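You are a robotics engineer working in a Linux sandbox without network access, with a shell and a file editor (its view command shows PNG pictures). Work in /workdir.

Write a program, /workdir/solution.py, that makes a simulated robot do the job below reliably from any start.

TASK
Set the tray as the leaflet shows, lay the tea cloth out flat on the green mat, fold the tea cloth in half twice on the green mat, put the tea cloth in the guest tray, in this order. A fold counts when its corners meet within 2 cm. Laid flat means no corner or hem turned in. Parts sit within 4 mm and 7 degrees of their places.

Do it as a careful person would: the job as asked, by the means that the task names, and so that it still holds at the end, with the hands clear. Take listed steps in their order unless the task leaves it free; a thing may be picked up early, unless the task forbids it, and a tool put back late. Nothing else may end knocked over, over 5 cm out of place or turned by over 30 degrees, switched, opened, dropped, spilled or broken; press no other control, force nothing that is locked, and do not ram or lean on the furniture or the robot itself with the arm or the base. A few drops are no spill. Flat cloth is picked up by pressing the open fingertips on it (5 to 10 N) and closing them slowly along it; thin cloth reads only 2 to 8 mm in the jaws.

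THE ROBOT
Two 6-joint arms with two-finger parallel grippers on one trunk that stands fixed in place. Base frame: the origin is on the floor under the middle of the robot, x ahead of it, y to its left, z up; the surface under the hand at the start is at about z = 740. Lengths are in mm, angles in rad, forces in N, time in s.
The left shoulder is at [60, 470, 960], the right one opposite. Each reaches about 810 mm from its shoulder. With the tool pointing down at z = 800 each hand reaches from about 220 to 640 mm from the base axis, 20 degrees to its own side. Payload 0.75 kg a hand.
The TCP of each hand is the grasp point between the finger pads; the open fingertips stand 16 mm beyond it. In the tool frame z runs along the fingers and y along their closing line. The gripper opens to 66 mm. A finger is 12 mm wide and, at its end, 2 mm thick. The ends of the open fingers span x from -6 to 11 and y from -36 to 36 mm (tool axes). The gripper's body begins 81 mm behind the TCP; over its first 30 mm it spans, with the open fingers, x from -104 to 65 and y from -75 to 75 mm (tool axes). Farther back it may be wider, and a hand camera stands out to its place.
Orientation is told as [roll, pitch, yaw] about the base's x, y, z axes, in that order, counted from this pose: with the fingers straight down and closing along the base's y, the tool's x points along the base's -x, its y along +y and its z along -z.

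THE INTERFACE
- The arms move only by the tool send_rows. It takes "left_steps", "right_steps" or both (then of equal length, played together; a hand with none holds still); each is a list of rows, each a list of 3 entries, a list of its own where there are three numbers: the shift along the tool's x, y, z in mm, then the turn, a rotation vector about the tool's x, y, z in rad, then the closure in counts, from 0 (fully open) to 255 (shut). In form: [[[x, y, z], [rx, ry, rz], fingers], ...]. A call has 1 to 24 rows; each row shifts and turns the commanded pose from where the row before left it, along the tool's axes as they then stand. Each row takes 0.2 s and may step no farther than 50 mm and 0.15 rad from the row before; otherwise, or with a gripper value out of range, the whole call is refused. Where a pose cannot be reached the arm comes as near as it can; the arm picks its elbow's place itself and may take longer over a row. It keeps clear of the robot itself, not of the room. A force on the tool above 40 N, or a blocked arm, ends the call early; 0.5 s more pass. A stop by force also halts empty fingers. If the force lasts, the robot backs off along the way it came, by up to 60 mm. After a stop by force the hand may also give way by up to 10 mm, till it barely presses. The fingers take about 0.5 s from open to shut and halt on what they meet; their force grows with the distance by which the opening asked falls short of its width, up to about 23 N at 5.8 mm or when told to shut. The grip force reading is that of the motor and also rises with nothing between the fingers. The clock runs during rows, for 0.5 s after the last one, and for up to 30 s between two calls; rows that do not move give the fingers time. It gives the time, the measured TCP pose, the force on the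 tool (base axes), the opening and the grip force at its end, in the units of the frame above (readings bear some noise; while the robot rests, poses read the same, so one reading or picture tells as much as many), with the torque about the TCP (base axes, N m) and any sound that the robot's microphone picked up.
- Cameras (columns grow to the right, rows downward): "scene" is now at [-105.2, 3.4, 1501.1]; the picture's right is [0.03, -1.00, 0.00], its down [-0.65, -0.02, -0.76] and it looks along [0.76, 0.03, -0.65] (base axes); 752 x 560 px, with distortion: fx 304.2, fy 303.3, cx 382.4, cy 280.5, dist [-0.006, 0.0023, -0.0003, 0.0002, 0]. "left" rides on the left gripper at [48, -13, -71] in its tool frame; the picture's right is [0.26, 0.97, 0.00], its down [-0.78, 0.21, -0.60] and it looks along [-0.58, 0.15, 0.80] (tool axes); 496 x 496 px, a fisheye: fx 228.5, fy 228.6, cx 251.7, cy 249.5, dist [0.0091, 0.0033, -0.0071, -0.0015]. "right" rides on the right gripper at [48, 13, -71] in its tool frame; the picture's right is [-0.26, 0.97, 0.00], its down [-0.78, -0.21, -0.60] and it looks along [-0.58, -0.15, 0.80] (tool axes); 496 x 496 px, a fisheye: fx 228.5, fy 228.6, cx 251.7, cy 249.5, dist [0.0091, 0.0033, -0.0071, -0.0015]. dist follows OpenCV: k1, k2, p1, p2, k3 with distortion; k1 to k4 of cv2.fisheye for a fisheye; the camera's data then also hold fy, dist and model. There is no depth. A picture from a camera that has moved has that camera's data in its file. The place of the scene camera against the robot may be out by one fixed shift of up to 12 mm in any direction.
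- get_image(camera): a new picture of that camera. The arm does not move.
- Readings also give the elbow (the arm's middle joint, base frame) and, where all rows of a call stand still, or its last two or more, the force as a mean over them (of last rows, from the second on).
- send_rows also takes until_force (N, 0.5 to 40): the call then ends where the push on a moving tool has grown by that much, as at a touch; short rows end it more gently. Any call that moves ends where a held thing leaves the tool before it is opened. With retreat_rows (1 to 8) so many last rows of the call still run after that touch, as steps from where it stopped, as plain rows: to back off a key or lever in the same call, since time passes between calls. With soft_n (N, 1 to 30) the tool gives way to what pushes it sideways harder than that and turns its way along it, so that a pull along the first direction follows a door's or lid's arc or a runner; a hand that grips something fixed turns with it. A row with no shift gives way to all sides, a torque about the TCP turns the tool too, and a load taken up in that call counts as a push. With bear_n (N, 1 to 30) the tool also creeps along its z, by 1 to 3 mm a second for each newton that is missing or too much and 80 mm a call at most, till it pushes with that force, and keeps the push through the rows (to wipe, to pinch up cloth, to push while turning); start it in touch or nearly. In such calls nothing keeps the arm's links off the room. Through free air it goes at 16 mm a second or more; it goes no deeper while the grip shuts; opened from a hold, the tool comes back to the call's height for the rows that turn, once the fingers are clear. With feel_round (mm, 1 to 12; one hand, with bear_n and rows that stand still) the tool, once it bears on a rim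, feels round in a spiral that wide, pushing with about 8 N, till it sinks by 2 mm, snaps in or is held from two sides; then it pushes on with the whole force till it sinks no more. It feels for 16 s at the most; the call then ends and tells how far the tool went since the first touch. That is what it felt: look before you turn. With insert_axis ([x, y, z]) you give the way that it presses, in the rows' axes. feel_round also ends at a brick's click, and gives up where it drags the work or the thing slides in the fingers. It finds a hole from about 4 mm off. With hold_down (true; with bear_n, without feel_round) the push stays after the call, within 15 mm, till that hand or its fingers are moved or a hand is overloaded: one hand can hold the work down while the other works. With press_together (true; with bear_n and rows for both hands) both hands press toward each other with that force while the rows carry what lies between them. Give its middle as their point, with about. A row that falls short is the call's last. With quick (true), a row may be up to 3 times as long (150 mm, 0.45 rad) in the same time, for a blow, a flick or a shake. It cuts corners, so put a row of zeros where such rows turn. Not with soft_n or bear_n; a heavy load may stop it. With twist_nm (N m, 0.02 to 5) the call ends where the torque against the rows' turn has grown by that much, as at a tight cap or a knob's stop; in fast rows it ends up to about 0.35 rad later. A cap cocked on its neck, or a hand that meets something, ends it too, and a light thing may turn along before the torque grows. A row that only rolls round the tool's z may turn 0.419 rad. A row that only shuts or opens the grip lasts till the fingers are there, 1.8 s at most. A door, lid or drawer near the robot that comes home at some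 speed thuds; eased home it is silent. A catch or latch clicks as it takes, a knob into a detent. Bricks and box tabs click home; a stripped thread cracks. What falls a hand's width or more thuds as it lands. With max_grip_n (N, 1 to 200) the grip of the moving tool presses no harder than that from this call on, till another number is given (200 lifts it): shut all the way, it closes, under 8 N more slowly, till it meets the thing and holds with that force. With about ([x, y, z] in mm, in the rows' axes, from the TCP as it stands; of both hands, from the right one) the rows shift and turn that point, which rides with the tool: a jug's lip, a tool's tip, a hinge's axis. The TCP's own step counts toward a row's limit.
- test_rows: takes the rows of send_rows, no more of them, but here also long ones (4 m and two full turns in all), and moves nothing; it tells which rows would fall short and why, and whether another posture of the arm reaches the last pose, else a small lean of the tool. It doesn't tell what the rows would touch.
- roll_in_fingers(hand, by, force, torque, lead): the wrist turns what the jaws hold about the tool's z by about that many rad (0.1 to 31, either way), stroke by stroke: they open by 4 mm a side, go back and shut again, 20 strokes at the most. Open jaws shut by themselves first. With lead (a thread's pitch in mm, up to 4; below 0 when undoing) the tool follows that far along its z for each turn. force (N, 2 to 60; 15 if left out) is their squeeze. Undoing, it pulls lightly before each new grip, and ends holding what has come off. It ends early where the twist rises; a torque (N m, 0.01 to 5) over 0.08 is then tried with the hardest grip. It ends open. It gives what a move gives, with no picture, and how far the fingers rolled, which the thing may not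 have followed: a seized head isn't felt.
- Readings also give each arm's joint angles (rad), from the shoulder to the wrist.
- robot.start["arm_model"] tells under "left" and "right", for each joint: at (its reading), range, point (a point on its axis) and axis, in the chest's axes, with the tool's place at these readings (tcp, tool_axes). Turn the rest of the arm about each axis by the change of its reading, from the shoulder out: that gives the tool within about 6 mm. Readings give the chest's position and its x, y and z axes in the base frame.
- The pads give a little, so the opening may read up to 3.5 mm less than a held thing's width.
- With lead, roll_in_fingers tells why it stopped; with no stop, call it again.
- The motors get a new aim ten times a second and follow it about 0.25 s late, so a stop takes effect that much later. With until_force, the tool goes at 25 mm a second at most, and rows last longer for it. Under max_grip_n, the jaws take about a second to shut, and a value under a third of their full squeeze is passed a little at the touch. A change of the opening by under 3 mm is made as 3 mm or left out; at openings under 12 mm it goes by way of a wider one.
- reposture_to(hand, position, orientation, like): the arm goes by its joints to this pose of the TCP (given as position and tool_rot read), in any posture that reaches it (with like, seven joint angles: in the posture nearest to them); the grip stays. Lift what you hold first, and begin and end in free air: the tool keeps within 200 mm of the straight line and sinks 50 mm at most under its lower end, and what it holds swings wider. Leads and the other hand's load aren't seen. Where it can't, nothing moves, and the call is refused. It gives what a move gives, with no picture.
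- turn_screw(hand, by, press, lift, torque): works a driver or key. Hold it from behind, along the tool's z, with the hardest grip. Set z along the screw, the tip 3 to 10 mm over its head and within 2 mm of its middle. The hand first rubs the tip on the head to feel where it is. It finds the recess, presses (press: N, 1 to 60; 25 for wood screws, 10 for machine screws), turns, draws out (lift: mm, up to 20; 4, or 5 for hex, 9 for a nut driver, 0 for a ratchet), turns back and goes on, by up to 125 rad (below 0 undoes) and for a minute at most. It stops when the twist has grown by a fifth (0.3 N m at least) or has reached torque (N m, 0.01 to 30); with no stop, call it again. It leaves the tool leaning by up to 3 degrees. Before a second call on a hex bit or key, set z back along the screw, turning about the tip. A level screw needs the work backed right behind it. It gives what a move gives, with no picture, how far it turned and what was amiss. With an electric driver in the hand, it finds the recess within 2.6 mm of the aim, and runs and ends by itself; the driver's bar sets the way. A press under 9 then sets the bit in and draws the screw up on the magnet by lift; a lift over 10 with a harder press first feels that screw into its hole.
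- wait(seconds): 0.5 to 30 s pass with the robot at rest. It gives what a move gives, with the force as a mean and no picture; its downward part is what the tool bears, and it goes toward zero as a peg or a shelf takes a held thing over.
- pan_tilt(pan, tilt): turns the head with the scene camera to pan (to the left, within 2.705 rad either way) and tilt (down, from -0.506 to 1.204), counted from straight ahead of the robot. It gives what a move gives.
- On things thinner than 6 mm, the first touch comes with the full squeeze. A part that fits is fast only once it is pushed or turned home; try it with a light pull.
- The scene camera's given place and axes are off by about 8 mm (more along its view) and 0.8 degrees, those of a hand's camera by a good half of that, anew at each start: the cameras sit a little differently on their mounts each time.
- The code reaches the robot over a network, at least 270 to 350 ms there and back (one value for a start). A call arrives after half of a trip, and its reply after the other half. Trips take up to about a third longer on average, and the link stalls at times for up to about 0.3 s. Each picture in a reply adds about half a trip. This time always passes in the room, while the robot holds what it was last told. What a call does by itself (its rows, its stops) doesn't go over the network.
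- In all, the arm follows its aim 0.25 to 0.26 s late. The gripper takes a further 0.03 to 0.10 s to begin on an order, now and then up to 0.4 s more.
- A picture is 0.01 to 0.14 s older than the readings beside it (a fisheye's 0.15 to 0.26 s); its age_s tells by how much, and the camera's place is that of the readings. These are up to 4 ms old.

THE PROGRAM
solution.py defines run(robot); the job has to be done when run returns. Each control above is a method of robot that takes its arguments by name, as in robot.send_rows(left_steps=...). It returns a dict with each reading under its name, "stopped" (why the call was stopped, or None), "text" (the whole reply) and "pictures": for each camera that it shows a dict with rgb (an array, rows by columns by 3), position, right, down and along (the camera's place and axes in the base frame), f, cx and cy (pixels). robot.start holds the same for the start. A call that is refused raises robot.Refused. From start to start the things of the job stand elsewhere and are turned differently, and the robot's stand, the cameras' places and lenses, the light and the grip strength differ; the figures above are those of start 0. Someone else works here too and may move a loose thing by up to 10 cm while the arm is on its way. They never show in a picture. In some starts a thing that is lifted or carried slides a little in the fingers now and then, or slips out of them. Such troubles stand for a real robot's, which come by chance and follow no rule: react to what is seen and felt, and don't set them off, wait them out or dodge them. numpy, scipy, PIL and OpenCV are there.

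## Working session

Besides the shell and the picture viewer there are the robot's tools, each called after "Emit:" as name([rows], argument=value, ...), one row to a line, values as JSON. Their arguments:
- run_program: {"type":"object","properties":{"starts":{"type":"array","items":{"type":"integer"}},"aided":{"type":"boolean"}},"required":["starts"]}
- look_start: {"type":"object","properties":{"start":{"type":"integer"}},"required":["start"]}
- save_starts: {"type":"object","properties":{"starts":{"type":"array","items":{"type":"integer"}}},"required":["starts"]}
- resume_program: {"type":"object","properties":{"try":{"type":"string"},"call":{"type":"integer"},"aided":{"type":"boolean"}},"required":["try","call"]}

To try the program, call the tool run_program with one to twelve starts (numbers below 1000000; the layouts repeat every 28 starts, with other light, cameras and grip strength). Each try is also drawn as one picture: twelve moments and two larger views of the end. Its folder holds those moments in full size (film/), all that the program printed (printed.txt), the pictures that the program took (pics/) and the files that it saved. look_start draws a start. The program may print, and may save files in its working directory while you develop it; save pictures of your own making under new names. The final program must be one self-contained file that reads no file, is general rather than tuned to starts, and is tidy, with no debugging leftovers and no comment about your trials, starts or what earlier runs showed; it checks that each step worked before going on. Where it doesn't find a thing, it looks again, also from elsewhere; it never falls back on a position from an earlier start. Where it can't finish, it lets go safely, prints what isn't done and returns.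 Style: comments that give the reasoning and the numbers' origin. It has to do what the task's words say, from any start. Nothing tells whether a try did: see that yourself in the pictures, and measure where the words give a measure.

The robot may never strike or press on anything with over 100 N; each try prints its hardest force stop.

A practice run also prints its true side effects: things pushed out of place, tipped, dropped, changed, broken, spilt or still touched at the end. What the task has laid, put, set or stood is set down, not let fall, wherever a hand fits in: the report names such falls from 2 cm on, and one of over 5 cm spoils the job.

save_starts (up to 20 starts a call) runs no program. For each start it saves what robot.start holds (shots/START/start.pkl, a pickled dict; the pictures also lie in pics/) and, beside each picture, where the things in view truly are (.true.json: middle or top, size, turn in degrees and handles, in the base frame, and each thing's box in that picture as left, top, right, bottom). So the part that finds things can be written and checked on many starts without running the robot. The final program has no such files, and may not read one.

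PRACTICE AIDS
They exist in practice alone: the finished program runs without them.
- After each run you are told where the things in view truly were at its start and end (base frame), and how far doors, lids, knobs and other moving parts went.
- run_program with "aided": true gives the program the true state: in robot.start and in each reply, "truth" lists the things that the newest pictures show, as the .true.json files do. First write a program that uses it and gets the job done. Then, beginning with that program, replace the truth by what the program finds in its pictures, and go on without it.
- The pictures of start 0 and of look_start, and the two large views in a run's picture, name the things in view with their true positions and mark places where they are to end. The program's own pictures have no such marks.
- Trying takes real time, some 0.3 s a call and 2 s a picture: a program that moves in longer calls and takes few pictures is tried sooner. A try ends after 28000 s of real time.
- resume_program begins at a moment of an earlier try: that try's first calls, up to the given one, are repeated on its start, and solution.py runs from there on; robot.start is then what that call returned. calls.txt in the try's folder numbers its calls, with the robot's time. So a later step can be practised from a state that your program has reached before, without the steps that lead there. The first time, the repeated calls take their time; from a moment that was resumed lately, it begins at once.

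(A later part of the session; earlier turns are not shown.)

View /workdir/flat115.png

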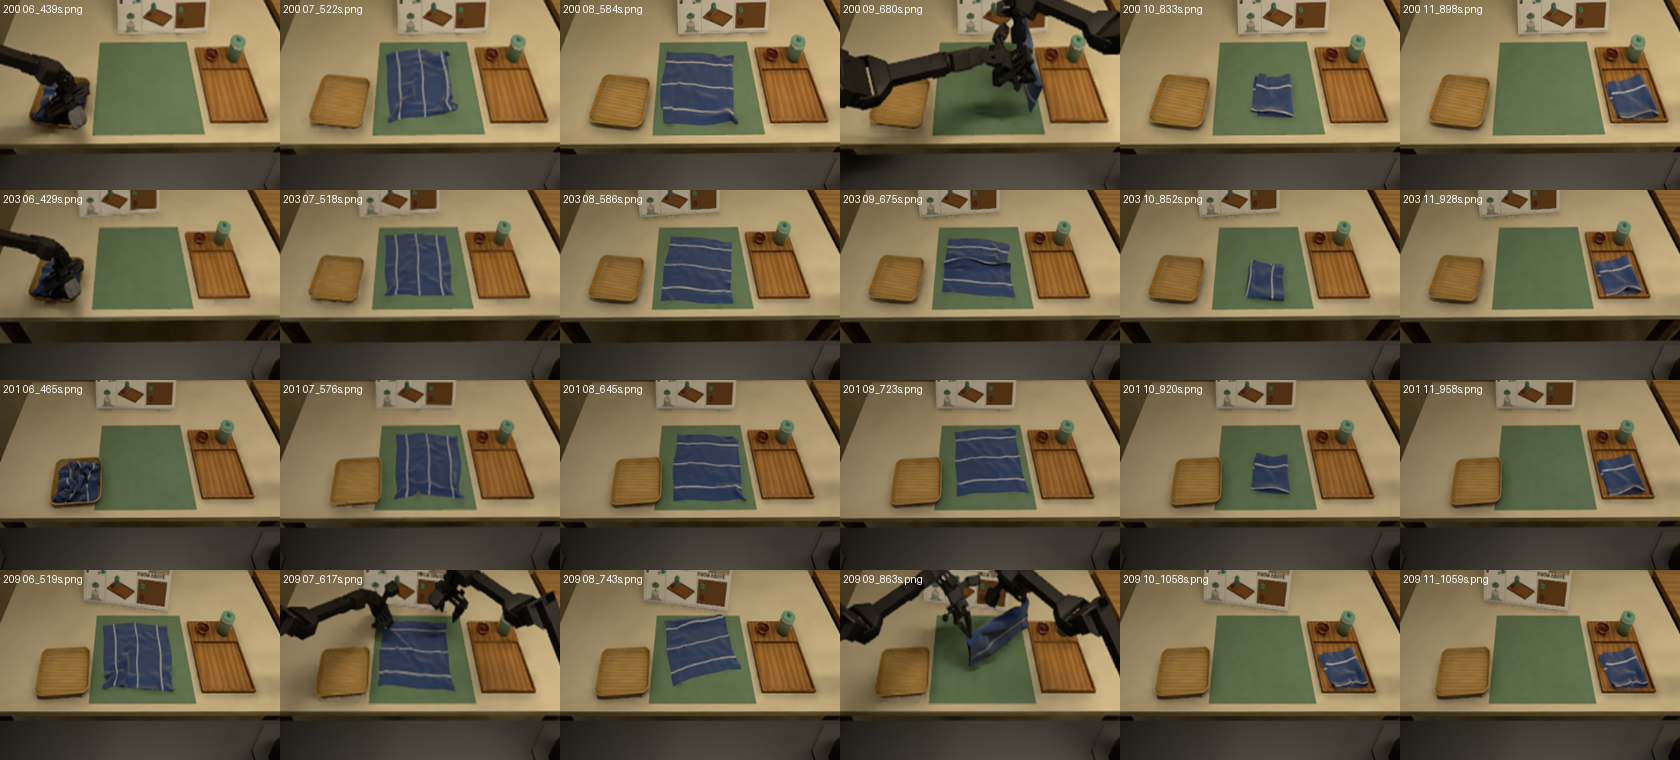

